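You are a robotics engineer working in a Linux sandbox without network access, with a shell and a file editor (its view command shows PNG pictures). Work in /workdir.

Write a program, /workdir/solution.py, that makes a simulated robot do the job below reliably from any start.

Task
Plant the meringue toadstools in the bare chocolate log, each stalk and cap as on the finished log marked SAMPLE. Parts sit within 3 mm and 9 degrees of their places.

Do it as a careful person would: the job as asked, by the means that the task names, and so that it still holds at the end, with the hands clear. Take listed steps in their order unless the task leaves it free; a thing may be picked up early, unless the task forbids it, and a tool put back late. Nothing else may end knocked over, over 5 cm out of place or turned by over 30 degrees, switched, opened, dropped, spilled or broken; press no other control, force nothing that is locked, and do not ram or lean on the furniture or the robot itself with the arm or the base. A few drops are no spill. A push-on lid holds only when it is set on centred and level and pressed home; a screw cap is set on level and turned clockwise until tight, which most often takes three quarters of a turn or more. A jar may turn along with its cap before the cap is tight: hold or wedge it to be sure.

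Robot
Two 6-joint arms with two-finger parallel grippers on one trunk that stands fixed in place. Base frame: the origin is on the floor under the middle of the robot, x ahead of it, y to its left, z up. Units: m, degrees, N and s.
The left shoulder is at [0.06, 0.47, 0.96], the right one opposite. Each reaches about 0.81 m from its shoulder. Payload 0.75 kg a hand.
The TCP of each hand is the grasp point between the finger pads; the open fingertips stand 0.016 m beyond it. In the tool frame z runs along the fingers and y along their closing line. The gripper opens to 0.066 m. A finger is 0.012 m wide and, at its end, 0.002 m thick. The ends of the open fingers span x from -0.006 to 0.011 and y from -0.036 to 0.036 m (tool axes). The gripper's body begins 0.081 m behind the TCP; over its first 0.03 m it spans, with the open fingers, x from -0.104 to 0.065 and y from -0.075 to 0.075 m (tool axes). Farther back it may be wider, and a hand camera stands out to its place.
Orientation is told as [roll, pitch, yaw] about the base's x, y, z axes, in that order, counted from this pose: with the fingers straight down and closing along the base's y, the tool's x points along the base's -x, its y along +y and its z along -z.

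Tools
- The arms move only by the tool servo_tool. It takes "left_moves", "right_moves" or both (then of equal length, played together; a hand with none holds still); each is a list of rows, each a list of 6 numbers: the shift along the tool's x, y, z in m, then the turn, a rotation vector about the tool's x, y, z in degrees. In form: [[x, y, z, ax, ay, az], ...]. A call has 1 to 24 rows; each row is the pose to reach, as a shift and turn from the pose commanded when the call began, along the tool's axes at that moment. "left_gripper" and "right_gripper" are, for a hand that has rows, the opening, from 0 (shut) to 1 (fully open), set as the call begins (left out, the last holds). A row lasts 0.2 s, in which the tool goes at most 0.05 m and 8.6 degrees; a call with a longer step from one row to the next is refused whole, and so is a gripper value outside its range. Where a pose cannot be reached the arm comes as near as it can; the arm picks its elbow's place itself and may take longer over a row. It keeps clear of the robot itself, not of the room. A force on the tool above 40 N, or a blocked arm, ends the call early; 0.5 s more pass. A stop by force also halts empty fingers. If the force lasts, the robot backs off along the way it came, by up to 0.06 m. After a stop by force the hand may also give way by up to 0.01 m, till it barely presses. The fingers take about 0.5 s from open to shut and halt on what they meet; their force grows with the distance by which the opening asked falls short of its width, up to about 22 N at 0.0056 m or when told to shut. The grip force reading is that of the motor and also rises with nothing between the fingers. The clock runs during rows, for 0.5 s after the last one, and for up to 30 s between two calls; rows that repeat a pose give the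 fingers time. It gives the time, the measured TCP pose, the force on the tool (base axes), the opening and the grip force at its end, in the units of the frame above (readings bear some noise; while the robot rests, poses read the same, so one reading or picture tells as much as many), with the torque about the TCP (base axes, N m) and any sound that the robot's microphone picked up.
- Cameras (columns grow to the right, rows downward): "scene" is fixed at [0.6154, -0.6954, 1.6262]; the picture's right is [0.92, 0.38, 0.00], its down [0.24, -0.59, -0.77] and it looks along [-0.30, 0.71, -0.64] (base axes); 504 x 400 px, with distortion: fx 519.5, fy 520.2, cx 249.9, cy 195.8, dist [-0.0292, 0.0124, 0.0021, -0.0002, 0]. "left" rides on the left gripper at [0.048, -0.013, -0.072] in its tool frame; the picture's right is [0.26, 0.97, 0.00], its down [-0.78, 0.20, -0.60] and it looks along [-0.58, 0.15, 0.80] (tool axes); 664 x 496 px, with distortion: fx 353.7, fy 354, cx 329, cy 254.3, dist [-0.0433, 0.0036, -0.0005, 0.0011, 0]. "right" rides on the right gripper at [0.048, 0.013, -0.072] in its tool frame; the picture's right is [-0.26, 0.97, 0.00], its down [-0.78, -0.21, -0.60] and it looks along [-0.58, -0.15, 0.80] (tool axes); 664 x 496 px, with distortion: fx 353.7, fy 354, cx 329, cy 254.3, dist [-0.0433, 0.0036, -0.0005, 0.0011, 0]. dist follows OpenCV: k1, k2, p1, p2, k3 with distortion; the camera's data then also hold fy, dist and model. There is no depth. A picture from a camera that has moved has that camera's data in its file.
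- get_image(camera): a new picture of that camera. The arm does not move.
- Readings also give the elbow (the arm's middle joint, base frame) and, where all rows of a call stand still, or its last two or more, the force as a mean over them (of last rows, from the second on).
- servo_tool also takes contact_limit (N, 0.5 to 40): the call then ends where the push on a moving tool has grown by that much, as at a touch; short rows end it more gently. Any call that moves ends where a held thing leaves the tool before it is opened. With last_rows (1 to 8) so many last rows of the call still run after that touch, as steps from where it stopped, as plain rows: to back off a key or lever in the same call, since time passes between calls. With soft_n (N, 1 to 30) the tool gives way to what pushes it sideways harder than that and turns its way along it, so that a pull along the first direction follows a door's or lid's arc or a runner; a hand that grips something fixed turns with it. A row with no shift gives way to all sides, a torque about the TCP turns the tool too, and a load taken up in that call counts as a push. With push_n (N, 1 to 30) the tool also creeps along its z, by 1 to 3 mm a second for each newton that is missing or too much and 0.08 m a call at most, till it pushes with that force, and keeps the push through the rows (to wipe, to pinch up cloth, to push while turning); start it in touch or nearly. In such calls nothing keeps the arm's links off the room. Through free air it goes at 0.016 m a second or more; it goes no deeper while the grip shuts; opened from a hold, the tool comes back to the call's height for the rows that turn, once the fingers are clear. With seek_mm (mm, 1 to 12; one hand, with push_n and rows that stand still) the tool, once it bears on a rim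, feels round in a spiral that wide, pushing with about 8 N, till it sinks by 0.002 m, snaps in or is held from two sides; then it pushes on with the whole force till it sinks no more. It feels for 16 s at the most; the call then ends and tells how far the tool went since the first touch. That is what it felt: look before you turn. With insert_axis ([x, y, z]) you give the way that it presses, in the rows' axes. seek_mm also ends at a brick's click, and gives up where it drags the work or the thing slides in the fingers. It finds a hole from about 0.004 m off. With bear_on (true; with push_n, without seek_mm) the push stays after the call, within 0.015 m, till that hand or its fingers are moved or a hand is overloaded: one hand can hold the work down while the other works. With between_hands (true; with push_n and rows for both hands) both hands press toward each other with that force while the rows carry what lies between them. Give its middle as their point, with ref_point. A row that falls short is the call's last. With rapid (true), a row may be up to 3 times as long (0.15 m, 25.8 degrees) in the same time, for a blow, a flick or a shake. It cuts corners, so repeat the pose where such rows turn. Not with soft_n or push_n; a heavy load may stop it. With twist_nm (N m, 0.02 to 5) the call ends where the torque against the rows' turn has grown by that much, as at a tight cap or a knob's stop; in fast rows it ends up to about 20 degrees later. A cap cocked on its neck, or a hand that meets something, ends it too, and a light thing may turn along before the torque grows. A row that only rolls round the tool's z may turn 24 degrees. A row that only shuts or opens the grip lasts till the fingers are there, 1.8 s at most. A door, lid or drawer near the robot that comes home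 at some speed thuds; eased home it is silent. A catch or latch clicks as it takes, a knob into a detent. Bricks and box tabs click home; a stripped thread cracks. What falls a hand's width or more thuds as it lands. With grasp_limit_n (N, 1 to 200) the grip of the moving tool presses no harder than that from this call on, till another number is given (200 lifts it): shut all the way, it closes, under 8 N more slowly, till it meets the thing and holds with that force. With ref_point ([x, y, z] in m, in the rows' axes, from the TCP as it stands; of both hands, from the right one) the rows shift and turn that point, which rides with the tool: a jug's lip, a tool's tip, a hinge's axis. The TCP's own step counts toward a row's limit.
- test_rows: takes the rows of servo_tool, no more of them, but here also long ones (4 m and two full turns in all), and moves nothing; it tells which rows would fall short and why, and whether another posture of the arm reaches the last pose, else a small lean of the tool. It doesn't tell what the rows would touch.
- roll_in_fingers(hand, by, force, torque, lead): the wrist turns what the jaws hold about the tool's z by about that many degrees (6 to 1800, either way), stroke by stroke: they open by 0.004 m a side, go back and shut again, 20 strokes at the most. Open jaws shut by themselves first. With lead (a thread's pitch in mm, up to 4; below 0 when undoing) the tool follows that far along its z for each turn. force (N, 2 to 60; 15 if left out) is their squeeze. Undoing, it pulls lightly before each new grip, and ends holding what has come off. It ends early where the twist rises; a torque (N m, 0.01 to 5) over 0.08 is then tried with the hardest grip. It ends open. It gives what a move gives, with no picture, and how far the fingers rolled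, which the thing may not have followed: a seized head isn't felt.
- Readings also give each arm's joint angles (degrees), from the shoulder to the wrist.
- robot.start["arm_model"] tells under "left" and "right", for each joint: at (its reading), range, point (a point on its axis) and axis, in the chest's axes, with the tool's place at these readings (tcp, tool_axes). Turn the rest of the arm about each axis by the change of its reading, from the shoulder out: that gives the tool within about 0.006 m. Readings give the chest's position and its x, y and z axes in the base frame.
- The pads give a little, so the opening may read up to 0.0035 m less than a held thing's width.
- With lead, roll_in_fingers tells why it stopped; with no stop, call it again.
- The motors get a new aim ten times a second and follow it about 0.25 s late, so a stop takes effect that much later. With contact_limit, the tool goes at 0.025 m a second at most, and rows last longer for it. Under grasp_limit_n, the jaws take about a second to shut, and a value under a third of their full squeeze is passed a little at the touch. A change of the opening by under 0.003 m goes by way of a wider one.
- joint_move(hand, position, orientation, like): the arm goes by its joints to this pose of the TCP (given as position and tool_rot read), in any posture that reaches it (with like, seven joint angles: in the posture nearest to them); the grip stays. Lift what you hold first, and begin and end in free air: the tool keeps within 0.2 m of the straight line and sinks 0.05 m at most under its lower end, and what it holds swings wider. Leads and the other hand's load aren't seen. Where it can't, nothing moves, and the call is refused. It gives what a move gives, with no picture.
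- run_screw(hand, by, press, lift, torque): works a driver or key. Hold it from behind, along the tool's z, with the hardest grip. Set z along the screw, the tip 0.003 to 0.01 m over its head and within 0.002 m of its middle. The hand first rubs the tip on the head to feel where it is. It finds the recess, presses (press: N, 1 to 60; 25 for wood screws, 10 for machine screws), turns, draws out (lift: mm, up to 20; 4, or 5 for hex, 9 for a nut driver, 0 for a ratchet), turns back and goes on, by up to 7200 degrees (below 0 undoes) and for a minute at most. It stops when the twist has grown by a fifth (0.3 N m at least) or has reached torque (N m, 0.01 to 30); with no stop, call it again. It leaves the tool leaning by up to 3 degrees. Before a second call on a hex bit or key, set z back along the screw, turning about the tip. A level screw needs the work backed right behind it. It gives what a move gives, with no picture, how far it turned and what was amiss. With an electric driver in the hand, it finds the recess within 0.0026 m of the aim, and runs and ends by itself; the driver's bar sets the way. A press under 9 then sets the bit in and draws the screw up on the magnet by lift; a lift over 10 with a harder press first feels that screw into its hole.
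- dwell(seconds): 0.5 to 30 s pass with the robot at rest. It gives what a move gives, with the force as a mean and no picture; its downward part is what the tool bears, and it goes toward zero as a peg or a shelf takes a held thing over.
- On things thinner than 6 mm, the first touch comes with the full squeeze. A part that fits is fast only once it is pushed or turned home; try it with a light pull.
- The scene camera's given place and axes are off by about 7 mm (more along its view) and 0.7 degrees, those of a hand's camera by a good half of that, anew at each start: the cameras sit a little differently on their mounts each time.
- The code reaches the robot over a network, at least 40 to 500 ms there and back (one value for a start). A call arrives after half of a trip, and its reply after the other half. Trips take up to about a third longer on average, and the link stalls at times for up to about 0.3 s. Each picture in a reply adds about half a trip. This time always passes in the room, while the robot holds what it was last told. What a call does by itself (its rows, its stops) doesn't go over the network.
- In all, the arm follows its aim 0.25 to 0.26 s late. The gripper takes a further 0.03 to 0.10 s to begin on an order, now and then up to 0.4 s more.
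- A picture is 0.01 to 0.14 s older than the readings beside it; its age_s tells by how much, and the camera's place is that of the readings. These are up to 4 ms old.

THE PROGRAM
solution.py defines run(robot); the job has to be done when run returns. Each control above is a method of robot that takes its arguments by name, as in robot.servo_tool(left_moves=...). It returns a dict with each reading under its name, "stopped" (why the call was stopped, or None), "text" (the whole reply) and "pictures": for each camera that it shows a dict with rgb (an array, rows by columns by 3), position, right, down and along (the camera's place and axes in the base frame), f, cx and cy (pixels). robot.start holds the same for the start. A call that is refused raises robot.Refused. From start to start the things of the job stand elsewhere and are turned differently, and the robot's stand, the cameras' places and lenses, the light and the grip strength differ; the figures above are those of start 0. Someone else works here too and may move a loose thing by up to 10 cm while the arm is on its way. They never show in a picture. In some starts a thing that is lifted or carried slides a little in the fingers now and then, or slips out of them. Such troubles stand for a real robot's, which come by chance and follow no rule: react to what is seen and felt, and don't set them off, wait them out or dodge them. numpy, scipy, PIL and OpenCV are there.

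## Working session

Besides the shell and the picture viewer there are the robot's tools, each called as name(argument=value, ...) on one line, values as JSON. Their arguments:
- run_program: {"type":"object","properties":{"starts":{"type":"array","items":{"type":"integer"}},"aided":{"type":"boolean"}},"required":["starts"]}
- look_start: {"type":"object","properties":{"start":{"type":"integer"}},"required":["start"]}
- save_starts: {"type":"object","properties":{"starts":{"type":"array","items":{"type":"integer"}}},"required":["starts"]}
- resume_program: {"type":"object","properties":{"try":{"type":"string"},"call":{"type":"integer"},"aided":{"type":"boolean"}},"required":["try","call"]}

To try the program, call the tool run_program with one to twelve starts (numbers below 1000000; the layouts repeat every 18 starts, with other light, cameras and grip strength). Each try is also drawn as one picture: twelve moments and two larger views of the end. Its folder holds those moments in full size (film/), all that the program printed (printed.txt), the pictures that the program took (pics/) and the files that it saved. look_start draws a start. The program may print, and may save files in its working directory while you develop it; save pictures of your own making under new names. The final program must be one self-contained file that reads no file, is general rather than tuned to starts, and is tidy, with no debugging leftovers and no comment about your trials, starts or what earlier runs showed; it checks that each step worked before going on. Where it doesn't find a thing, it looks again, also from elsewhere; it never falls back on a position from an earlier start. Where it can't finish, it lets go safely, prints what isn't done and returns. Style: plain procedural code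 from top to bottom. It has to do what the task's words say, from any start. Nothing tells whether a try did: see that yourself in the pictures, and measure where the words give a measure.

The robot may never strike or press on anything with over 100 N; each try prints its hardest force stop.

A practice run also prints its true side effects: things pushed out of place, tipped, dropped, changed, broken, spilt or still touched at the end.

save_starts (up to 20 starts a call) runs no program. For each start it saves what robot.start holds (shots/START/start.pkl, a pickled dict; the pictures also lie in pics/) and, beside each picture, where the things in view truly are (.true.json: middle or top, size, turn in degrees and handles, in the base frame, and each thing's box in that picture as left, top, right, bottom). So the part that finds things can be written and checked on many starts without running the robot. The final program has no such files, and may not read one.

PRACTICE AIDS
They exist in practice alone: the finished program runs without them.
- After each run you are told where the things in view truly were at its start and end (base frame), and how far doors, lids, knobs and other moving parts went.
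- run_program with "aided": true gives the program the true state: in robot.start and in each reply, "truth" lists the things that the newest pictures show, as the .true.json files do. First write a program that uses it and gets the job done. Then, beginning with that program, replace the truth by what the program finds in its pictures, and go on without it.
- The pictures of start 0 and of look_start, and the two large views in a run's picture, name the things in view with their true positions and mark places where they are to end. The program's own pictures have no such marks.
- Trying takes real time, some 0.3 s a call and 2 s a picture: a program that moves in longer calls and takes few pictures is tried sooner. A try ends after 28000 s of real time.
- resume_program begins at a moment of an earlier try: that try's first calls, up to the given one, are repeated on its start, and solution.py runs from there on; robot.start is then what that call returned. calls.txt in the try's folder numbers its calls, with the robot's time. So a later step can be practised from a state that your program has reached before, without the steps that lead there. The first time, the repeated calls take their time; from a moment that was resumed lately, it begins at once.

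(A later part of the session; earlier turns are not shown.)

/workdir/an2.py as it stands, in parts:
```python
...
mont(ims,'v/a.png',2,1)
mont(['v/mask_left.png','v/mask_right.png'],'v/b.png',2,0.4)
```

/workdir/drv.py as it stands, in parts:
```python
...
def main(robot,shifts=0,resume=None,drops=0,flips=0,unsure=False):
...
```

View /workdir/runs/031_start117/film.png

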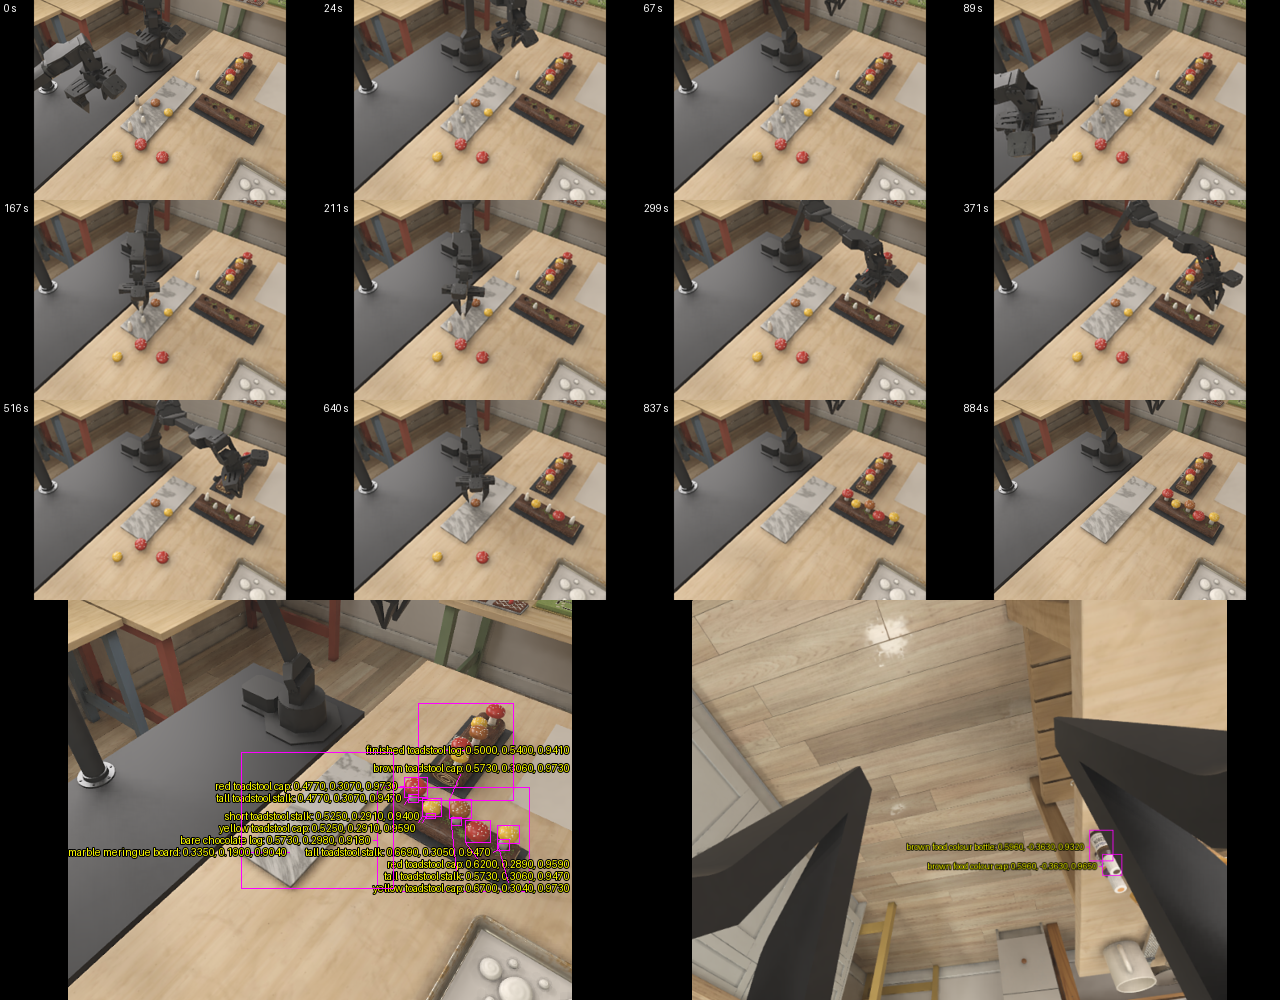

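run_program(starts=[120,121,122,123,124,125])

```text
start 120: the program ran to its end; ended at 950 s after 409 calls; force stops 0; side effects: none; picture: runs/032_start120/film.png
truly, at the start (base frame, m): bare chocolate log middle [0.529, -0.099, 0.918], turned 99.0 degrees; tall toadstool stalk middle [0.286, -0.254, 0.933], turned -55.0 degrees; red toadstool cap middle [0.39, -0.218, 0.917], turned -97.0 degrees; short toadstool stalk middle [0.356, 0.221, 0.918], turned 158.0 degrees; yellow toadstool cap middle [0.456, -0.37, 0.909], turned -41.0 degrees; tall toadstool stalk middle [0.411, -0.304, 0.925], turned 176.0 degrees; brown toadstool cap middle [0.382, 0.012, 0.917], turned 134.0 degrees; short toadstool stalk middle [0.25, -0.188, 0.918], turned 22.0 degrees; red toadstool cap middle [0.338, -0.069, 0.917], turned 42.0 degrees; tall toadstool stalk middle [0.261, 0.048, 0.925], turned 52.0 degrees; yellow toadstool cap middle [0.355, 0.138, 0.909], turned -173.0 degrees; marble meringue board middle [0.335, -0.11, 0.904], turned -90.0 degrees; finished toadstool log middle [0.5, 0.24, 0.941], turned -90.0 degrees
truly, at the end (base frame, m): bare chocolate log middle [0.529, -0.099, 0.918], turned 99.0 degrees; tall toadstool stalk middle [0.536, -0.195, 0.947], turned -66.0 degrees; red toadstool cap middle [0.536, -0.195, 0.973], turned -106.0 degrees; yellow toadstool cap middle [0.544, -0.146, 0.959], turned -11.0 degrees; tall toadstool stalk middle [0.521, -0.1, 0.947], turned 175.0 degrees; brown toadstool cap middle [0.521, -0.101, 0.973], turned 104.0 degrees; red toadstool cap middle [0.529, -0.05, 0.959], turned 22.0 degrees; tall toadstool stalk middle [0.506, -0.006, 0.947], turned -12.0 degrees; yellow toadstool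 cap middle [0.506, -0.006, 0.973], turned 157.0 degrees; brown food colour cap middle [0.596, -0.663, 0.965], turned -90.0 degrees; brown food colour bottle middle [0.596, -0.663, 0.932], turned -90.0 degrees; finished toadstool log middle [0.5, 0.24, 0.941], turned -90.0 degrees; squirrel lid middle [0.688, -0.544, 1.018], turned -90.0 degrees
sample: yellow on tall, red on short, brown on tall, yellow on short, red on tall
tall stalk: it slid in the fingers
tall stalk: it didn't go in
tall stalk: it slid in the fingers
right arm stopped: stopped in row 12 (right hand): the held thing left the tool; the commanded pose is now the measured one
tall stalk: it slipped out of the fingers
all toadstools are planted as on the sample

start 121: the program ran to its end; ended at 1052 s after 414 calls; force stops 0; side effects: none; picture: runs/032_start121/film.png
truly, at the start (base frame, m): bare chocolate log middle [0.536, 0.026, 0.918], turned -97.0 degrees; tall toadstool stalk middle [0.307, 0.156, 0.933], turned 116.0 degrees; red toadstool cap middle [0.391, 0.123, 0.917], turned 169.0 degrees; short toadstool stalk middle [0.285, 0.287, 0.918], turned -146.0 degrees; yellow toadstool cap middle [0.514, -0.211, 0.909], turned -178.0 degrees; tall toadstool stalk middle [0.437, -0.168, 0.908], turned 98.0 degrees; brown toadstool cap middle [0.281, 0.038, 0.917], turned -157.0 degrees; short toadstool stalk middle [0.454, -0.225, 0.918], turned -15.0 degrees; red toadstool cap middle [0.364, 0.236, 0.909], turned -27.0 degrees; tall toadstool stalk middle [0.362, -0.267, 0.925], turned 102.0 degrees; yellow toadstool cap middle [0.295, 0.109, 0.917], turned -5.0 degrees; marble meringue board middle [0.335, -0.01, 0.904], turned -90.0 degrees; finished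 toadstool log middle [0.5, 0.34, 0.941], turned -90.0 degrees
truly, at the end (base frame, m): bare chocolate log middle [0.536, 0.026, 0.918], turned -97.0 degrees; tall toadstool stalk middle [0.556, 0.12, 0.947], turned 135.0 degrees; red toadstool cap middle [0.521, -0.021, 0.959], turned 119.0 degrees; short toadstool stalk middle [0.534, 0.074, 0.94], turned -154.0 degrees; yellow toadstool cap middle [0.533, -0.071, 0.973], turned -167.0 degrees; tall toadstool stalk middle [0.544, 0.024, 0.947], turned 154.0 degrees; brown toadstool cap middle [0.544, 0.024, 0.973], turned -167.0 degrees; short toadstool stalk middle [0.522, -0.021, 0.94], turned -32.0 degrees; red toadstool cap middle [0.556, 0.12, 0.973], turned -37.0 degrees; tall toadstool stalk middle [0.532, -0.071, 0.947], turned 89.0 degrees; yellow toadstool cap middle [0.534, 0.074, 0.959], turned 5.0 degrees; brown food colour cap middle [0.596, -0.563, 0.965], turned -90.0 degrees; finished toadstool log middle [0.5, 0.34, 0.941], turned -90.0 degrees; brown food colour bottle middle [0.596, -0.563, 0.932], turned -90.0 degrees
sample: yellow on tall, red on short, brown on tall, yellow on short, red on tall
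yellow cap: things have been moved
all toadstools are planted as on the sample

start 122: the program ran to its end; ended at 853 s after 365 calls; force stops 0; side effects: none; picture: runs/032_start122/film.png
truly, at the start (base frame, m): bare chocolate log middle [0.581, 0.089, 0.918], turned -90.0 degrees; tall toadstool stalk middle [0.374, -0.008, 0.933], turned -8.0 degrees; red toadstool cap middle [0.334, 0.046, 0.917], turned 73.0 degrees; short toadstool stalk middle [0.41, 0.278, 0.908], turned 179.0 degrees; yellow toadstool cap middle [0.315, -0.032, 0.914], turned -82.0 degrees; tall toadstool stalk middle [0.407, 0.097, 0.933], turned 138.0 degrees; brown toadstool cap middle [0.401, 0.177, 0.917], turned 73.0 degrees; short toadstool stalk middle [0.487, 0.055, 0.918], turned -24.0 degrees; red toadstool cap middle [0.444, 0.423, 0.909], turned -174.0 degrees; tall toadstool stalk middle [0.331, 0.229, 0.933], turned -169.0 degrees; yellow toadstool cap middle [0.521, -0.176, 0.909], turned 177.0 degrees; marble meringue board middle [0.382, 0.058, 0.904], turned -87.0 degrees; finished toadstool log middle [0.55, 0.44, 0.941], turned -90.0 degrees
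truly, at the end (base frame, m): bare chocolate log middle [0.581, 0.089, 0.918], turned -90.0 degrees; tall toadstool stalk middle [0.589, -0.007, 0.947], turned -58.0 degrees; red toadstool cap middle [0.572, 0.041, 0.959], turned 73.0 degrees; short toadstool stalk middle [0.572, 0.041, 0.94], turned 107.0 degrees; yellow toadstool cap middle [0.572, 0.137, 0.959], turned 16.0 degrees; tall toadstool stalk middle [0.588, 0.089, 0.947], turned 127.0 degrees; brown toadstool cap middle [0.587, 0.09, 0.973], turned 42.0 degrees; short toadstool stalk middle [0.572, 0.137, 0.94], turned 7.0 degrees; red toadstool cap middle [0.589, 0.186, 0.973], turned 146.0 degrees; tall toadstool stalk middle [0.588, 0.186, 0.947], turned -161.0 degrees; yellow toadstool cap middle [0.589, -0.007, 0.973], turned 107.0 degrees; finished toadstool log middle [0.55, 0.44, 0.941], turned -90.0 degrees; brown food colour cap middle [0.646, -0.463, 0.965], turned -90.0 degrees
sample: yellow on tall, red on short, brown on tall, yellow on short, red on tall
all toadstools are planted as on the sample

start 123: the program ran to its end; ended at 702 s after 328 calls; force stops 0; side effects: none; picture: runs/032_start123/film.png
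truly, at the start (base frame, m): bare chocolate log middle [0.547, 0.083, 0.918], turned 100.0 degrees; tall toadstool stalk middle [0.411, 0.113, 0.925], turned 15.0 degrees; red toadstool cap middle [0.429, -0.059, 0.909], turned 89.0 degrees; short toadstool stalk middle [0.244, 0.234, 0.918], turned 1.0 degrees; yellow toadstool cap middle [0.28, 0.077, 0.917], turned -40.0 degrees; tall toadstool stalk middle [0.305, -0.001, 0.933], turned 9.0 degrees; brown toadstool cap middle [0.336, 0.143, 0.917], turned 55.0 degrees; short toadstool stalk middle [0.368, 0.068, 0.926], turned 93.0 degrees; red toadstool cap middle [0.378, 0.255, 0.917], turned -95.0 degrees; tall toadstool stalk middle [0.427, -0.139, 0.925], turned 17.0 degrees; yellow toadstool cap middle [0.252, -0.086, 0.909], turned -167.0 degrees; marble meringue board middle [0.335, 0.09, 0.904], turned -90.0 degrees; brown food colour cap middle [0.596, -0.463, 0.965], turned -90.0 degrees; brown food colour bottle middle [0.596, -0.463, 0.932], turned -90.0 degrees; finished toadstool log middle [0.5, 0.44, 0.941], turned -90.0 degrees; squirrel lid middle [0.688, -0.344, 1.018], turned -90.0 degrees
truly, at the end (base frame, m): bare chocolate log middle [0.546, 0.083, 0.918], turned 100.0 degrees; tall toadstool stalk middle [0.522, 0.176, 0.947], turned 36.0 degrees; red toadstool cap middle [0.554, -0.013, 0.973], turned 18.0 degrees; short toadstool stalk middle [0.546, 0.132, 0.94], turned 11.0 degrees; yellow toadstool cap middle [0.522, 0.176, 0.973], turned -10.0 degrees; tall toadstool stalk middle [0.538, 0.082, 0.947], turned 39.0 degrees; brown toadstool cap middle [0.538, 0.082, 0.973], turned 75.0 degrees; short toadstool stalk middle [0.563, 0.037, 0.94], turned 84.0 degrees; red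 toadstool cap middle [0.547, 0.131, 0.959], turned -105.0 degrees; tall toadstool stalk middle [0.554, -0.013, 0.947], turned 58.0 degrees; yellow toadstool cap middle [0.563, 0.037, 0.959], turned 173.0 degrees; finished toadstool log middle [0.5, 0.44, 0.941], turned -90.0 degrees; brown food colour cap middle [0.596, -0.463, 0.965], turned -90.0 degrees; brown food colour bottle middle [0.596, -0.463, 0.932], turned -90.0 degrees
sample: yellow on tall, red on short, brown on tall, yellow on short, red on tall
all toadstools are planted as on the sample

start 124: the program ran to its end; ended at 888 s after 398 calls; force stops 0; side effects: none; picture: runs/032_start124/film.png
truly, at the start (base frame, m): bare chocolate log middle [0.558, 0.071, 0.918], turned -90.0 degrees; tall toadstool stalk middle [0.446, 0.061, 0.908], turned -104.0 degrees; red toadstool cap middle [0.258, 0.101, 0.909], turned 134.0 degrees; short toadstool stalk middle [0.439, 0.292, 0.909], turned -92.0 degrees; yellow toadstool cap middle [0.337, -0.054, 0.909], turned -6.0 degrees; tall toadstool stalk middle [0.374, 0.299, 0.933], turned 171.0 degrees; brown toadstool cap middle [0.3, 0.287, 0.917], turned 73.0 degrees; short toadstool stalk middle [0.357, 0.218, 0.926], turned 160.0 degrees; red toadstool cap middle [0.42, -0.113, 0.909], turned -30.0 degrees; tall toadstool stalk middle [0.275, -0.081, 0.925], turned 141.0 degrees; yellow toadstool cap middle [0.338, -0.208, 0.909], turned 54.0 degrees; marble meringue board middle [0.351, 0.166, 0.904], turned -90.0 degrees; finished toadstool log middle [0.5, 0.44, 0.941], turned -90.0 degrees
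truly, at the end (base frame, m): bare chocolate log middle [0.558, 0.071, 0.918], turned -90.0 degrees; tall toadstool stalk middle [0.566, -0.025, 0.947], turned 25.0 degrees; red toadstool cap middle [0.565, 0.167, 0.973], turned 143.0 degrees; short toadstool stalk middle [0.55, 0.024, 0.94], turned -44.0 degrees; yellow toadstool cap middle [0.55, 0.119, 0.959], turned 30.0 degrees; tall toadstool stalk middle [0.566, 0.168, 0.947], turned 171.0 degrees; brown toadstool cap middle [0.566, 0.072, 0.973], turned 42.0 degrees; short toadstool stalk middle [0.549, 0.119, 0.94], turned 159.0 degrees; red toadstool cap middle [0.551, 0.023, 0.959], turned -11.0 degrees; tall toadstool stalk middle [0.566, 0.072, 0.947], turned 171.0 degrees; yellow toadstool cap middle [0.567, -0.024, 0.973], turned 111.0 degrees; finished toadstool log middle [0.5, 0.44, 0.941], turned -90.0 degrees; brown food colour cap middle [0.595, -0.463, 0.965], turned -90.0 degrees; brown food colour bottle middle [0.595, -0.463, 0.932], turned -90.0 degrees; marble meringue board middle [0.351, 0.166, 0.904], turned -90.0 degrees
sample: yellow on tall, red on short, brown on tall, yellow on short, red on tall
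all toadstools are planted as on the sample

start 125: the program ran to its end; ended at 803 s after 356 calls; force stops 0; side effects: none; picture: runs/032_start125/film.png
truly, at the start (base frame, m): bare chocolate log middle [0.588, -0.09, 0.918], turned 117.0 degrees; tall toadstool stalk middle [0.498, -0.398, 0.925], turned -41.0 degrees; red toadstool cap middle [0.362, -0.244, 0.917], turned 112.0 degrees; short toadstool stalk middle [0.444, -0.132, 0.926], turned 98.0 degrees; yellow toadstool cap middle [0.334, -0.377, 0.909], turned 152.0 degrees; tall toadstool stalk middle [0.37, 0.033, 0.933], turned -140.0 degrees; brown toadstool cap middle [0.441, 0.154, 0.909], turned -95.0 degrees; short toadstool stalk middle [0.444, -0.384, 0.918], turned -113.0 degrees; red toadstool cap middle [0.362, -0.081, 0.917], turned 71.0 degrees; tall toadstool stalk middle [0.3, -0.098, 0.925], turned -149.0 degrees; yellow toadstool cap middle [0.56, -0.316, 0.909], turned -138.0 degrees; marble meringue board middle [0.385, -0.11, 0.904], turned -90.0 degrees; finished toadstool log middle [0.55, 0.24, 0.941], turned -90.0 degrees; grey fondant lump middle [0.784, 0.428, 0.914], turned -90.0 degrees
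truly, at the end (base frame, m): bare chocolate log middle [0.588, -0.09, 0.918], turned 117.0 degrees; tall toadstool stalk middle [0.624, -0.179, 0.947], turned -43.0 degrees; red toadstool cap middle [0.574, -0.043, 0.959], turned 73.0 degrees; yellow toadstool cap middle [0.537, -0.007, 0.973], turned 142.0 degrees; tall toadstool stalk middle [0.581, -0.093, 0.947], turned -159.0 degrees; brown toadstool cap middle [0.581, -0.093, 0.973], turned -125.0 degrees; red toadstool cap middle [0.625, -0.178, 0.973], turned 21.0 degrees; tall toadstool stalk middle [0.537, -0.008, 0.947], turned -109.0 degrees; yellow toadstool cap middle [0.617, -0.129, 0.959], turned -149.0 degrees; brown food colour cap middle [0.645, -0.663, 0.965], turned -90.0 degrees
sample: yellow on tall, red on short, brown on tall, yellow on short, red on tall
all toadstools are planted as on the sample
```

```bash
cd /workdir; cat mont.py | head -30; for r in 029_start108 029_start110 029_start111 031_start117 031_start118; do echo $r; ls runs/$r/pics/*.png | xargs -n1 basename | sed 's/_left.png/L/;s/_right.png/R/' | tr '\n' ' '; echo; done
```

```text
import sys
from PIL import Image, ImageDraw
def mont(files,out,cols=2,scale=1.0,crop=None):
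    ims=[Image.open(f).convert('RGB') if isinstance(f,str) else Image.fromarray(f) for f in files]
    if crop: ims=[i.crop(crop) for i in ims]
    ims=[i.resize((int(i.width*scale),int(i.height*scale)),Image.LANCZOS) for i in ims]
    w=max(i.width for i in ims);h=max(i.height for i in ims)
    W=Image.new('RGB',(w*cols,h*((len(ims)+cols-1)//cols)))
    for k,i in enumerate(ims):
        W.paste(i,((k%cols)*w,(k//cols)*h))
        ImageDraw.Draw(W).text(((k%cols)*w+3,(k//cols)*h+2),files[k].split('/')[-1] if isinstance(files[k],str) else str(k),fill=(0,255,0))
    W.save(out)
if __name__=='__main__':
    mont(sys.argv[4:],sys.argv[1],int(sys.argv[2]),float(sys.argv[3]))
029_start108
000L 000R 000_scene.png 006L 008L 011L 014L 016L 019L 022L 024L 027L 029L 032L 034L 038R 041R 044R 046R 049R 052R 055R 057R 060R 062R 065R 067R 073L 075L 083L 085L 092L 095L 099L 101L 112L 114L 118L 122L 125L 128L 135L 137L 146L 149L 156R 158R 166R 168R 174R 177R 181R 183R 192R 194R 202R 208L 211L 218L 221L 228L 231L 236L 238L 244L 247L 252L 255L 258L 261L 267L 269L 273L 277L 280L 282L 289L 292L 296L 299L 305R 308R 315R 317R 320R 323R 328L 330L 332L 334L 336L 338L 340L 343L 345L 347L 349L 351L 354R 356R 358R 361R 363R 365R 367R 369R 371R 373R 375R 377R 383R 385R 392R 394R 402R 408L 410L 417L 419L 429L 432L 435L 437L 446L 448L 452L 455L 459L 461L 463L 465L 467L 469L 472L 474L 476L 478L 480L 482L 486R 488R 490R 492R 494R 496R 499R 501R 503R 505R 507R 509R 
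029_start110
000L 000R 000_scene.png 006L 008L 011L 013L 016L 019L 022L 024L 027L 029L 032L 034L 038R 041R 043R 046R 049R 051R 054R 056R 059R 061R 064R 066R 073L 075L 089L 091L 094L 098L 102L 104L 113L 116L 122L 126L 133R 135R 144R 146R 149R 153R 160L 162L 172L 174L 178L 181L 188R 190R 198R 200R 208R 214L 216L 223L 225L 236L 239L 242L 247L 249L 251L 253L 255L 257L 260L 262L 264L 266L 268L 270L 274R 276R 278R 280R 282R 284R 286R 289R 291R 293R 295R 297R 303L 305L 313L 315L 324L 327L 330L 332L 339L 341L 346L 349L 352L 354L 362L 364L 372L 375L 380L 382L 389L 391L 395L 398L 405R 407R 413R 415R 418R 422R 426L 428L 430L 432L 434L 436L 438L 441L 443L 445L 447L 449L 452R 454R 456R 458R 460R 462R 465R 467R 469R 471R 473R 475R 
029_start111
000L 000R 000_scene.png 006L 009L 012L 015L 017L 020L 023L 025L 028L 030L 033L 035L 039R 042R 045R 048R 050R 053R 056R 058R 061R 063R 066R 068R 075L 077L 085L 087L 090L 094L 098L 100L 107L 110L 114L 118L 121L 123L 133L 135L 138L 142L 146L 148L 159L 161L 166L 170L 176R 181L 183L 185L 187L 190L 192L 194L 196L 198L 201L 203L 205L 208R 210R 213R 215R 217R 219R 221R 223R 226R 228R 230R 232R 238R 240R 247R 250R 260R 263R 270L 272L 279L 281L 287L 290L 294L 297L 301L 303L 305L 307L 309L 312L 314L 316L 318L 320L 322L 324L 329R 331R 333R 335R 337R 339R 341R 343R 345R 348R 350R 352R 358L 360L 368L 370L 380L 383L 386L 388L 400L 402L 406L 409L 413L 415L 421L 424L 428L 431L 434L 436L 442L 444L 448L 451L 455L 457L 459L 461L 463L 465L 467L 469L 472L 474L 476L 478L 481R 483R 485R 487R 489R 491R 493R 495R 498R 500R 502R 504R 508L 511L 
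031_start117
000L 000R 000_scene.png 006L 009L 012L 015L 017L 020L 023L 025L 028L 030L 033L 035L 039R 042R 045R 048R 050R 053R 056R 058R 061R 063R 066R 068R 075L 077L 088L 091L 095L 099L 103L 105L 112L 114L 119L 122L 127L 129L 136L 138L 142L 145L 148L 151L 157L 160L 164L 168L 172L 174L 182L 184L 198L 200L 204L 207L 212L 214L 216L 218L 221L 223L 225L 227L 229L 231L 234L 236L 239R 241R 243R 246R 248R 250R 252R 254R 256R 258R 261R 263R 267L 271L 274L 276L 285L 287L 294L 298L 301L 303L 310L 312L 322L 325L 328L 330L 337L 339L 347L 351L 354L 356L 363L 365L 373L 376L 380L 382L 390L 392L 398L 401L 405L 407L 409L 412L 414L 416L 418L 420L 422L 424L 426L 428L 431R 434R 436R 438R 440R 442R 444R 446R 448R 450R 452R 454R 
031_start118
000L 000R 000_scene.png 006L 009L 012L 015L 017L 020L 023L 025L 028L 030L 033L 035L 039R 042R 045R 048R 050R 053R 056R 058R 061R 063R 066R 068R 074R 076R 084R 086R 089R 093R 097R 099R 111R 113R 119R 122R 126R 128R 136R 138R 144R 147R 151R 153R 160R 162R 166R 170R 177L 179L 190L 192L 201L 204L 210R 212R 219R 221R 226R 230R 233R 235R 245R 247R 258R 261R 264R 266R 275R 277R 282R 285R 289R 291R 297R 299R 303R 306R 312L 314L 319L 321L 323L 325L 327L 329L 331L 334L 336L 338L 340L 342L 345R 347R 349R 352R 354R 356R 358R 360R 362R 364R 366R 368R 374L 376L 387L 389L 392L 395L 399L 401L 403L 405L 408L 410L 412L 414L 416L 418L 420L 422L 425R 427R 430R 432R 434R 436R 438R 440R 442R 444R 446R 448R 
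```

```bash
cd /workdir; r=032_start120; ls runs/$r/pics/*.png | xargs -n1 basename | sed 's/_left.png/L/;s/_right.png/R/' | tr '\n' ' '; echo; grep -v -E 'servo_tool$|get_image$' runs/$r/calls.txt | cut -c1-200
```

```text
000L 000R 000_scene.png 006L 009L 012L 015L 017L 020L 023L 025L 028L 030L 033L 035L 039R 042R 045R 048R 050R 053R 056R 058R 061R 063R 066R 068R 074R 076R 085R 087R 092R 095R 103L 105L 113L 116L 120L 124L 130R 132R 139R 141R 147R 150R 154R 156R 163R 165R 170R 174R 177R 179R 186R 188R 190R 192R 200R 202R 209L 211L 213L 216L 218L 220L 222L 224L 226L 229L 231L 233L 236R 238R 241R 243R 245R 247R 249R 251R 253R 256R 258R 260R 266R 268R 277R 279R 285R 288R 293R 295R 301R 303R 307R 311R 314R 316R 322R 324R 331R 334R 337R 339R 347R 349R 354R 357R 360R 362R 371R 373R 379R 382R 385R 387R 395R 397R 400R 403R 407L 409L 412L 414L 416L 418L 420L 422L 424L 426L 428L 430L 434R 436R 438R 440R 442R 444R 446R 448R 450R 452R 454R 456R 
1 0.9 s joint_move
2 1.8 s joint_move
170 407.9 s joint_move
```

View /workdir/runs/032_start120/film.png

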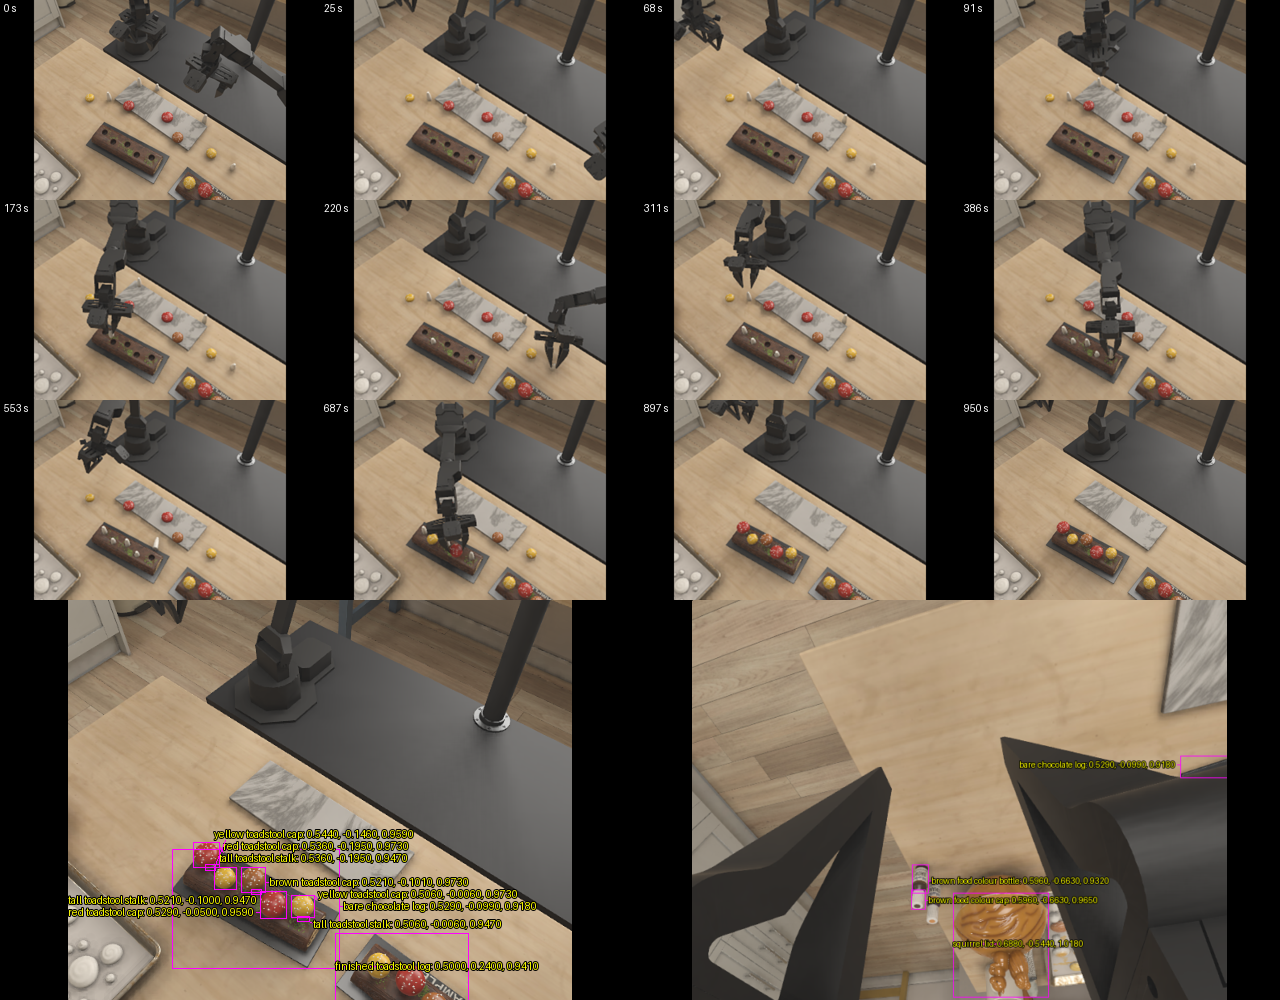

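```bash
cd /workdir; p=runs/032_start120/pics; python mont.py v/m120.png 3 0.66 $p/177_right.png $p/179_right.png $p/186_right.png $p/188_right.png $p/190_right.png $p/192_right.png $p/200_right.png $p/202_right.png $p/266_right.png; sed -n 145,172p runs/032_start120/calls.txt | tr '\n' ';'
```

```text
145 354.5 s get_image;146 358.7 s servo_tool;147 358.8 s get_image;148 361.1 s servo_tool;149 362.9 s servo_tool;150 365.4 s servo_tool;151 367.9 s servo_tool;152 372.6 s servo_tool;153 372.8 s get_image;154 376.2 s servo_tool;155 376.4 s get_image;156 379.9 s servo_tool;157 380.1 s get_image;158 383.6 s servo_tool;159 383.7 s get_image;160 385.9 s servo_tool;161 387.7 s servo_tool;162 390.8 s servo_tool;163 392.7 s servo_tool;164 395.2 s servo_tool;165 398.7 s servo_tool;166 398.9 s get_image;167 402.9 s servo_tool;168 403.1 s get_image;169 407.0 s servo_tool;170 407.9 s joint_move;171 413.5 s servo_tool;172 415.7 s servo_tool;
```

View /workdir/v/m120.png

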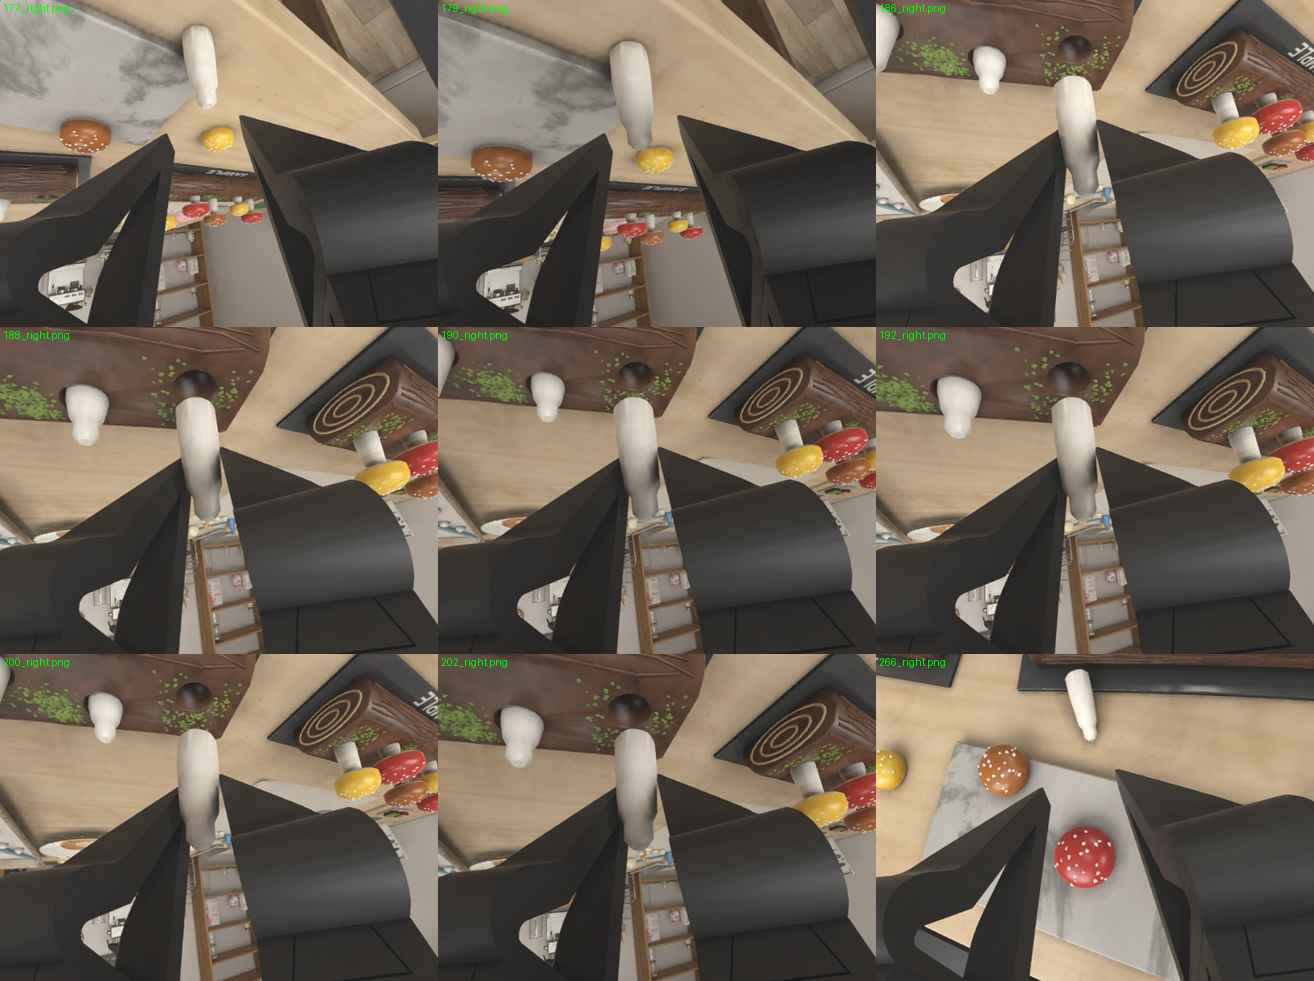

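```bash
cd /workdir; cp solution.py final029.py; cat > solution.py <<'EOF'
import sys; sys.path.insert(0,'/workdir')
import drv
def run(robot):
    drv.main(robot, shifts=2)
EOF
```

```text
(no output)
```

run_program(starts=[54,57,60,63], aided=true)

```text
start 54: the program ran to its end; ended at 1268 s after 512 calls; force stops 0; side effects: none; picture: runs/033_start54/film.png
truly, at the start (base frame, m): bare chocolate log middle [0.49, 0.11, 0.918], turned -90.0 degrees; tall toadstool stalk middle [0.442, -0.139, 0.925], turned 86.0 degrees; red toadstool cap middle [0.372, 0.222, 0.917], turned -54.0 degrees; short toadstool stalk middle [0.397, 0.3, 0.918], turned -73.0 degrees; yellow toadstool cap middle [0.343, -0.181, 0.909], turned 54.0 degrees; tall toadstool stalk middle [0.314, 0.023, 0.933], turned -62.0 degrees; brown toadstool cap middle [0.617, 0.106, 0.909], turned -134.0 degrees; short toadstool stalk middle [0.458, -0.084, 0.918], turned 35.0 degrees; red toadstool cap middle [0.285, 0.078, 0.917], turned -123.0 degrees; tall toadstool stalk middle [0.435, -0.048, 0.908], turned 98.0 degrees; yellow toadstool cap middle [0.293, 0.219, 0.917], turned 70.0 degrees; marble meringue board middle [0.331, 0.074, 0.904], turned -86.0 degrees; brown food colour cap middle [0.596, -0.463, 0.965], turned -90.0 degrees; brown food colour bottle middle [0.596, -0.463, 0.932], turned -90.0 degrees; finished toadstool log middle [0.5, 0.44, 0.941], turned -90.0 degrees; squirrel lid middle [0.688, -0.344, 1.018], turned -90.0 degrees
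truly, at the end (base frame, m): bare chocolate log middle [0.49, 0.11, 0.918], turned -90.0 degrees; tall toadstool stalk middle [0.498, 0.014, 0.947], turned 71.0 degrees; red toadstool cap middle [0.481, 0.063, 0.959], turned -84.0 degrees; yellow toadstool cap middle [0.498, 0.014, 0.973], turned 24.0 degrees; tall toadstool stalk middle [0.498, 0.11, 0.947], turned -52.0 degrees; brown toadstool cap middle [0.497, 0.111, 0.973], turned -125.0 degrees; red toadstool cap middle [0.497, 0.206, 0.973], turned -113.0 degrees; tall toadstool stalk middle [0.498, 0.206, 0.947], turned -57.0 degrees; yellow toadstool cap middle [0.482, 0.158, 0.959], turned 100.0 degrees; finished toadstool log middle [0.5, 0.44, 0.941], turned -90.0 degrees; brown food colour cap middle [0.596, -0.463, 0.965], turned -90.0 degrees; brown food colour bottle middle [0.596, -0.463, 0.932], turned -90.0 degrees
sample: yellow on tall, red on short, brown on tall, yellow on short, red on tall
tall stalk: things have been moved
tall stalk: things have been moved
all toadstools are planted as on the sample
[513 t=1268] END real 1389s cpu 141s

start 57: the program ran to its end; ended at 1326 s after 575 calls; force stops 0; side effects: none; picture: runs/033_start57/film.png
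truly, at the start (base frame, m): bare chocolate log middle [0.578, 0.098, 0.918], turned 75.0 degrees; tall toadstool stalk middle [0.475, -0.161, 0.925], turned -126.0 degrees; red toadstool cap middle [0.313, -0.02, 0.917], turned -47.0 degrees; short toadstool stalk middle [0.277, 0.071, 0.926], turned -152.0 degrees; yellow toadstool cap middle [0.285, -0.165, 0.909], turned -13.0 degrees; tall toadstool stalk middle [0.394, 0.319, 0.925], turned 82.0 degrees; brown toadstool cap middle [0.281, 0.17, 0.917], turned -125.0 degrees; short toadstool stalk middle [0.446, 0.091, 0.918], turned -159.0 degrees; red toadstool cap middle [0.443, 0.157, 0.909], turned 132.0 degrees; tall toadstool stalk middle [0.355, 0.352, 0.925], turned 157.0 degrees; yellow toadstool cap middle [0.435, -0.02, 0.909], turned 97.0 degrees; marble meringue board middle [0.335, 0.09, 0.904], turned -90.0 degrees; finished toadstool log middle [0.5, 0.44, 0.941], turned -90.0 degrees
truly, at the end (base frame, m): bare chocolate log middle [0.578, 0.098, 0.918], turned 75.0 degrees; tall toadstool stalk middle [0.546, 0.007, 0.947], turned -154.0 degrees; red toadstool cap middle [0.546, 0.007, 0.973], turned -57.0 degrees; short toadstool stalk middle [0.598, 0.142, 0.94], turned -132.0 degrees; yellow toadstool cap middle [0.596, 0.192, 0.973], turned 38.0 degrees; tall toadstool stalk middle [0.57, 0.099, 0.947], turned 132.0 degrees; brown toadstool cap middle [0.57, 0.099, 0.973], turned -65.0 degrees; short toadstool stalk middle [0.574, 0.05, 0.94], turned -128.0 degrees; red toadstool cap middle [0.598, 0.142, 0.959], turned 101.0 degrees; tall toadstool stalk middle [0.596, 0.192, 0.947], turned 147.0 degrees; yellow toadstool cap middle [0.574, 0.049, 0.959], turned 98.0 degrees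; finished toadstool log middle [0.5, 0.44, 0.941], turned -90.0 degrees
sample: yellow on tall, red on short, brown on tall, yellow on short, red on tall
tall stalk: things have been moved
yellow cap: things have been moved
brown cap: things have been moved
all toadstools are planted as on the sample
[576 t=1326] END real 1493s cpu 151s

start 60: the program ran to its end; ended at 1206 s after 561 calls; force stops 0; side effects: none; picture: runs/033_start60/film.png
truly, at the start (base frame, m): bare chocolate log middle [0.475, 0.114, 0.918], turned -89.0 degrees; tall toadstool stalk middle [0.246, 0.253, 0.925], turned -22.0 degrees; red toadstool cap middle [0.333, 0.021, 0.917], turned 172.0 degrees; short toadstool stalk middle [0.278, -0.131, 0.918], turned -106.0 degrees; yellow toadstool cap middle [0.346, -0.069, 0.917], turned 15.0 degrees; tall toadstool stalk middle [0.301, 0.166, 0.933], turned -56.0 degrees; brown toadstool cap middle [0.614, 0.167, 0.909], turned -118.0 degrees; short toadstool stalk middle [0.249, -0.009, 0.918], turned 9.0 degrees; red toadstool cap middle [0.544, -0.079, 0.909], turned -155.0 degrees; tall toadstool stalk middle [0.378, -0.245, 0.925], turned -68.0 degrees; yellow toadstool cap middle [0.353, 0.169, 0.917], turned -71.0 degrees; marble meringue board middle [0.335, 0.09, 0.904], turned -90.0 degrees; finished toadstool log middle [0.5, 0.44, 0.941], turned -90.0 degrees
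truly, at the end (base frame, m): bare chocolate log middle [0.475, 0.114, 0.918], turned -89.0 degrees; red toadstool cap middle [0.481, 0.21, 0.973], turned -169.0 degrees; yellow toadstool cap middle [0.485, 0.019, 0.973], turned 46.0 degrees; tall toadstool stalk middle [0.483, 0.115, 0.947], turned -56.0 degrees; brown toadstool cap middle [0.483, 0.115, 0.973], turned -118.0 degrees; red toadstool cap middle [0.469, 0.065, 0.959], turned -157.0 degrees; tall toadstool stalk middle [0.486, 0.018, 0.947], turned -28.0 degrees; yellow toadstool cap middle [0.465, 0.163, 0.959], turned -55.0 degrees; finished toadstool log middle [0.5, 0.44, 0.941], turned -90.0 degrees; brown food colour cap middle [0.595, -0.463, 0.965], turned -90.0 degrees; brown food colour bottle middle [0.595, -0.463, 0.932], turned -90.0 degrees
sample: yellow on tall, red on short, brown on tall, yellow on short, red on tall
yellow cap: things have been moved
red cap: things have been moved
red cap: things have been moved
all toadstools are planted as on the sample
[562 t=1206] END real 1376s cpu 124s

start 63: the program ran to its end; ended at 1107 s after 509 calls; force stops 0; side effects: none; picture: runs/033_start63/film.png
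truly, at the start (base frame, m): bare chocolate log middle [0.573, 0.298, 0.918], turned -1.0 degrees; tall toadstool stalk middle [0.317, 0.021, 0.933], turned 82.0 degrees; red toadstool cap middle [0.388, -0.005, 0.914], turned -36.0 degrees; short toadstool stalk middle [0.295, 0.11, 0.926], turned 178.0 degrees; yellow toadstool cap middle [0.384, 0.172, 0.917], turned 72.0 degrees; tall toadstool stalk middle [0.246, 0.141, 0.925], turned -77.0 degrees; brown toadstool cap middle [0.312, 0.182, 0.917], turned -55.0 degrees; short toadstool stalk middle [0.332, 0.079, 0.926], turned 149.0 degrees; red toadstool cap middle [0.479, 0.003, 0.909], turned -55.0 degrees; tall toadstool stalk middle [0.368, 0.425, 0.925], turned -130.0 degrees; yellow toadstool cap middle [0.354, -0.089, 0.909], turned -26.0 degrees; marble meringue board middle [0.335, 0.19, 0.904], turned -90.0 degrees; finished toadstool log middle [0.5, 0.54, 0.941], turned -90.0 degrees; brown food colour cap middle [0.596, -0.363, 0.965], turned -90.0 degrees; brown food colour bottle middle [0.596, -0.363, 0.932], turned -90.0 degrees
truly, at the end (base frame, m): bare chocolate log middle [0.573, 0.298, 0.918], turned -1.0 degrees; tall toadstool stalk middle [0.67, 0.303, 0.947], turned 120.0 degrees; red toadstool cap middle [0.621, 0.29, 0.959], turned 13.0 degrees; yellow toadstool cap middle [0.67, 0.303, 0.973], turned 123.0 degrees; tall toadstool stalk middle [0.573, 0.306, 0.947], turned -27.0 degrees; brown toadstool cap middle [0.573, 0.306, 0.973], turned -24.0 degrees; red toadstool cap middle [0.478, 0.308, 0.973], turned -23.0 degrees; tall toadstool stalk middle [0.478, 0.308, 0.947], turned -140.0 degrees; yellow toadstool cap middle [0.525, 0.29, 0.959], turned 14.0 degrees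; finished toadstool log middle [0.5, 0.54, 0.941], turned -90.0 degrees; brown food colour cap middle [0.596, -0.363, 0.965], turned -90.0 degrees; marble meringue board middle [0.335, 0.19, 0.904], turned -90.0 degrees; brown food colour bottle middle [0.596, -0.363, 0.932], turned -90.0 degrees
sample: yellow on tall, red on short, brown on tall, yellow on short, red on tall
yellow cap: things have been moved
red cap: things have been moved
all toadstools are planted as on the sample
[510 t=1107] END real 1289s cpu 127s
```

```bash
cd /workdir; cp final029.py solution.py; for r in runs/033_*; do echo == $r; grep -E -A7 'SHIFT' $r/debug.txt | cut -c1-150; done
```

```text
== runs/033_start54
[108 t=271] SHIFT 8.0 203.0
[110 t=277]   in_hand [-0.2  0.   0.2 -0.7  0.2  0.2] score 1.28 open 15.0 (0.1s)
[110 t=277]   goal None (0.0s)
[110 t=277] PRINT tall stalk: things have been moved
[112 t=282]   in_hand [-0.2 -0.   0.1 -0.8  0.1  0.2] score 1.23 open 15.0 (0.0s)
[112 t=282]   goal [0. 0. 0.] (0.2s)
[114 t=286]   in_hand [-0.3  0.   0.1 -0.8  0.5  0.2] score 1.28 open 15.0 (0.1s)
[114 t=286]   goal [0. 0. 0.] (0.0s)
--
[252 t=641] SHIFT 90.0 246.0
[256 t=656]   in_hand [-0.  -0.2  0.3 -0.7 -0.4  1. ] score 1.03 open 15.0 (0.8s)
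[256 t=656]   goal None (0.1s)
[256 t=656] PRINT tall stalk: things have been moved
[258 t=664]   in_hand [ 0.  -0.3 -0.1 -0.4 -0.4  0.6] score 1.19 open 15.0 (0.1s)
[258 t=664]   goal [0. 0. 0.] (1.0s)
[260 t=670]   in_hand [-0.1 -0.3  0.1 -0.2 -0.5  0.2] score 1.03 open 15.0 (0.6s)
[260 t=670]   goal [0. 0. 0.] (0.0s)
== runs/033_start57
[111 t=264] SHIFT 50.0 92.0
[113 t=269]   in_hand [-0.9 -0.1  0.1 -0.2 -0.2  0.1] score 1.26 open 14.8 (0.1s)
[113 t=269]   goal None (0.1s)
[113 t=269] PRINT tall stalk: things have been moved
[115 t=274]   in_hand [-0.9 -0.1 -0.1 -0.4 -0.1  0.2] score 1.26 open 14.8 (0.0s)
[115 t=274]   goal [0. 0. 0.] (0.2s)
[117 t=278]   in_hand [-0.9 -0.1 -0.1 -0.4  0.   0.2] score 1.26 open 14.8 (0.1s)
[117 t=278]   goal [0. 0. 0.] (0.0s)
--
[287 t=673] SHIFT 20.0 159.0
[290 t=680]   in_hand [-0.2 -0.  -0.2  0.   0.7 -0. ] score 1.26 open 33.4 (0.1s)
[290 t=680]   fit[locate_goal] short [9.2 6.1 9. ] lean 16.6 score 0.50
[290 t=680]   goal None (0.1s)
[290 t=680] PRINT yellow cap: things have been moved
[293 t=688]   in_hand [-0.2  0.2  0.2  0.2  0.9 -0.1] score 1.23 open 33.4 (0.0s)
[293 t=688]   goal [0. 0. 0.] (0.2s)
[295 t=692]   in_hand [-0.2  0.2  0.3  0.2  0.7 -0.2] score 1.25 open 33.4 (0.0s)
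== runs/033_start60
[270 t=592] SHIFT 50.0 222.0
[272 t=596]   in_hand [-1.3 -0.1 -0.2 -0.6  1.   0.6] score 1.18 open 41.1 (0.0s)
[272 t=596]   fit[locate_goal] short [0. 0. 0.] lean 0.0 score 0.00
[272 t=596]   goal None (0.0s)
[272 t=596] PRINT red cap: things have been moved
[274 t=601]   in_hand [-1.4 -0.2 -0.4 -0.5  0.7  0.5] score 1.24 open 41.1 (0.1s)
[274 t=601]   goal [0. 0. 0.] (0.7s)
[276 t=606]   in_hand [-1.4 -0.2 -0.3 -0.3  0.7  0.3] score 1.17 open 41.1 (0.1s)
--
[349 t=771] SHIFT 90.0 221.0
[351 t=775]   in_hand [-0.8  0.3  2.3 -0.1 -2.7  0. ] score 1.30 open 41.2 (0.5s)
[351 t=775]   fit[locate_goal] short [0. 0. 0.] lean 0.0 score 0.00
[351 t=775]   goal None (0.0s)
[351 t=775] PRINT red cap: things have been moved
[354 t=782]   in_hand [-0.  -0.   0.7  1.6 -2.3 -0.6] score 1.21 open 41.2 (0.0s)
[354 t=782]   goal [0. 0. 0.] (0.5s)
[356 t=786]   in_hand [-0.   0.2  1.1  0.3 -2.7 -0.1] score 1.28 open 41.2 (0.1s)
== runs/033_start63
[184 t=394] SHIFT 20.0 223.0
[186 t=398]   in_hand [-0.1  0.1 -0.2 -0.5 -3.4  0.1] score 1.29 open 33.1 (0.0s)
[186 t=398]   fit[locate_goal] short [12.9 18.1 12.8] lean 15.6 score 0.81
[186 t=398]   goal None (0.1s)
[186 t=398] PRINT yellow cap: things have been moved
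[189 t=405]   in_hand [-0.1  0.1  0.   1.  -2.8 -0.3] score 1.20 open 33.1 (0.0s)
[189 t=405]   goal [0. 0. 0.] (0.4s)
[191 t=409]   in_hand [-0.   0.2  0.2  0.5 -2.7 -0.1] score 1.20 open 33.1 (0.0s)
--
[331 t=713] SHIFT 90.0 134.0
[334 t=720]   in_hand [ 0.7 -0.1  1.2  0.7 -1.9 -0.4] score 1.29 open 40.4 (0.1s)
[334 t=720]   fit[locate_goal] tall [-11.9 -11.8   7. ] lean 19.4 score 0.38
[334 t=720]   goal None (0.1s)
[334 t=720] PRINT red cap: things have been moved
[336 t=726]   in_hand [ 0.7  0.1  1.1  0.2 -1.6 -0.1] score 1.22 open 40.4 (0.0s)
[336 t=726]   goal [0. 0. 0.] (0.1s)
[338 t=730]   in_hand [ 0.8  0.   1.2  0.3 -1.7 -0.2] score 1.27 open 40.4 (0.0s)
```

```bash
cd /workdir; cmp solution.py final029.py && echo same; a=runs/029_start108/pics; b=runs/029_start110/pics; c=runs/029_start111/pics; d=runs/031_start118/pics; e=runs/031_start117/pics; python mont.py v/alarms.png 3 0.62 $a/317_right.png $a/323_right.png $b/247_left.png $c/176_right.png $c/297_left.png $d/312_left.png $e/184_left.png $e/198_left.png $e/204_left.png
```

```text
same
```

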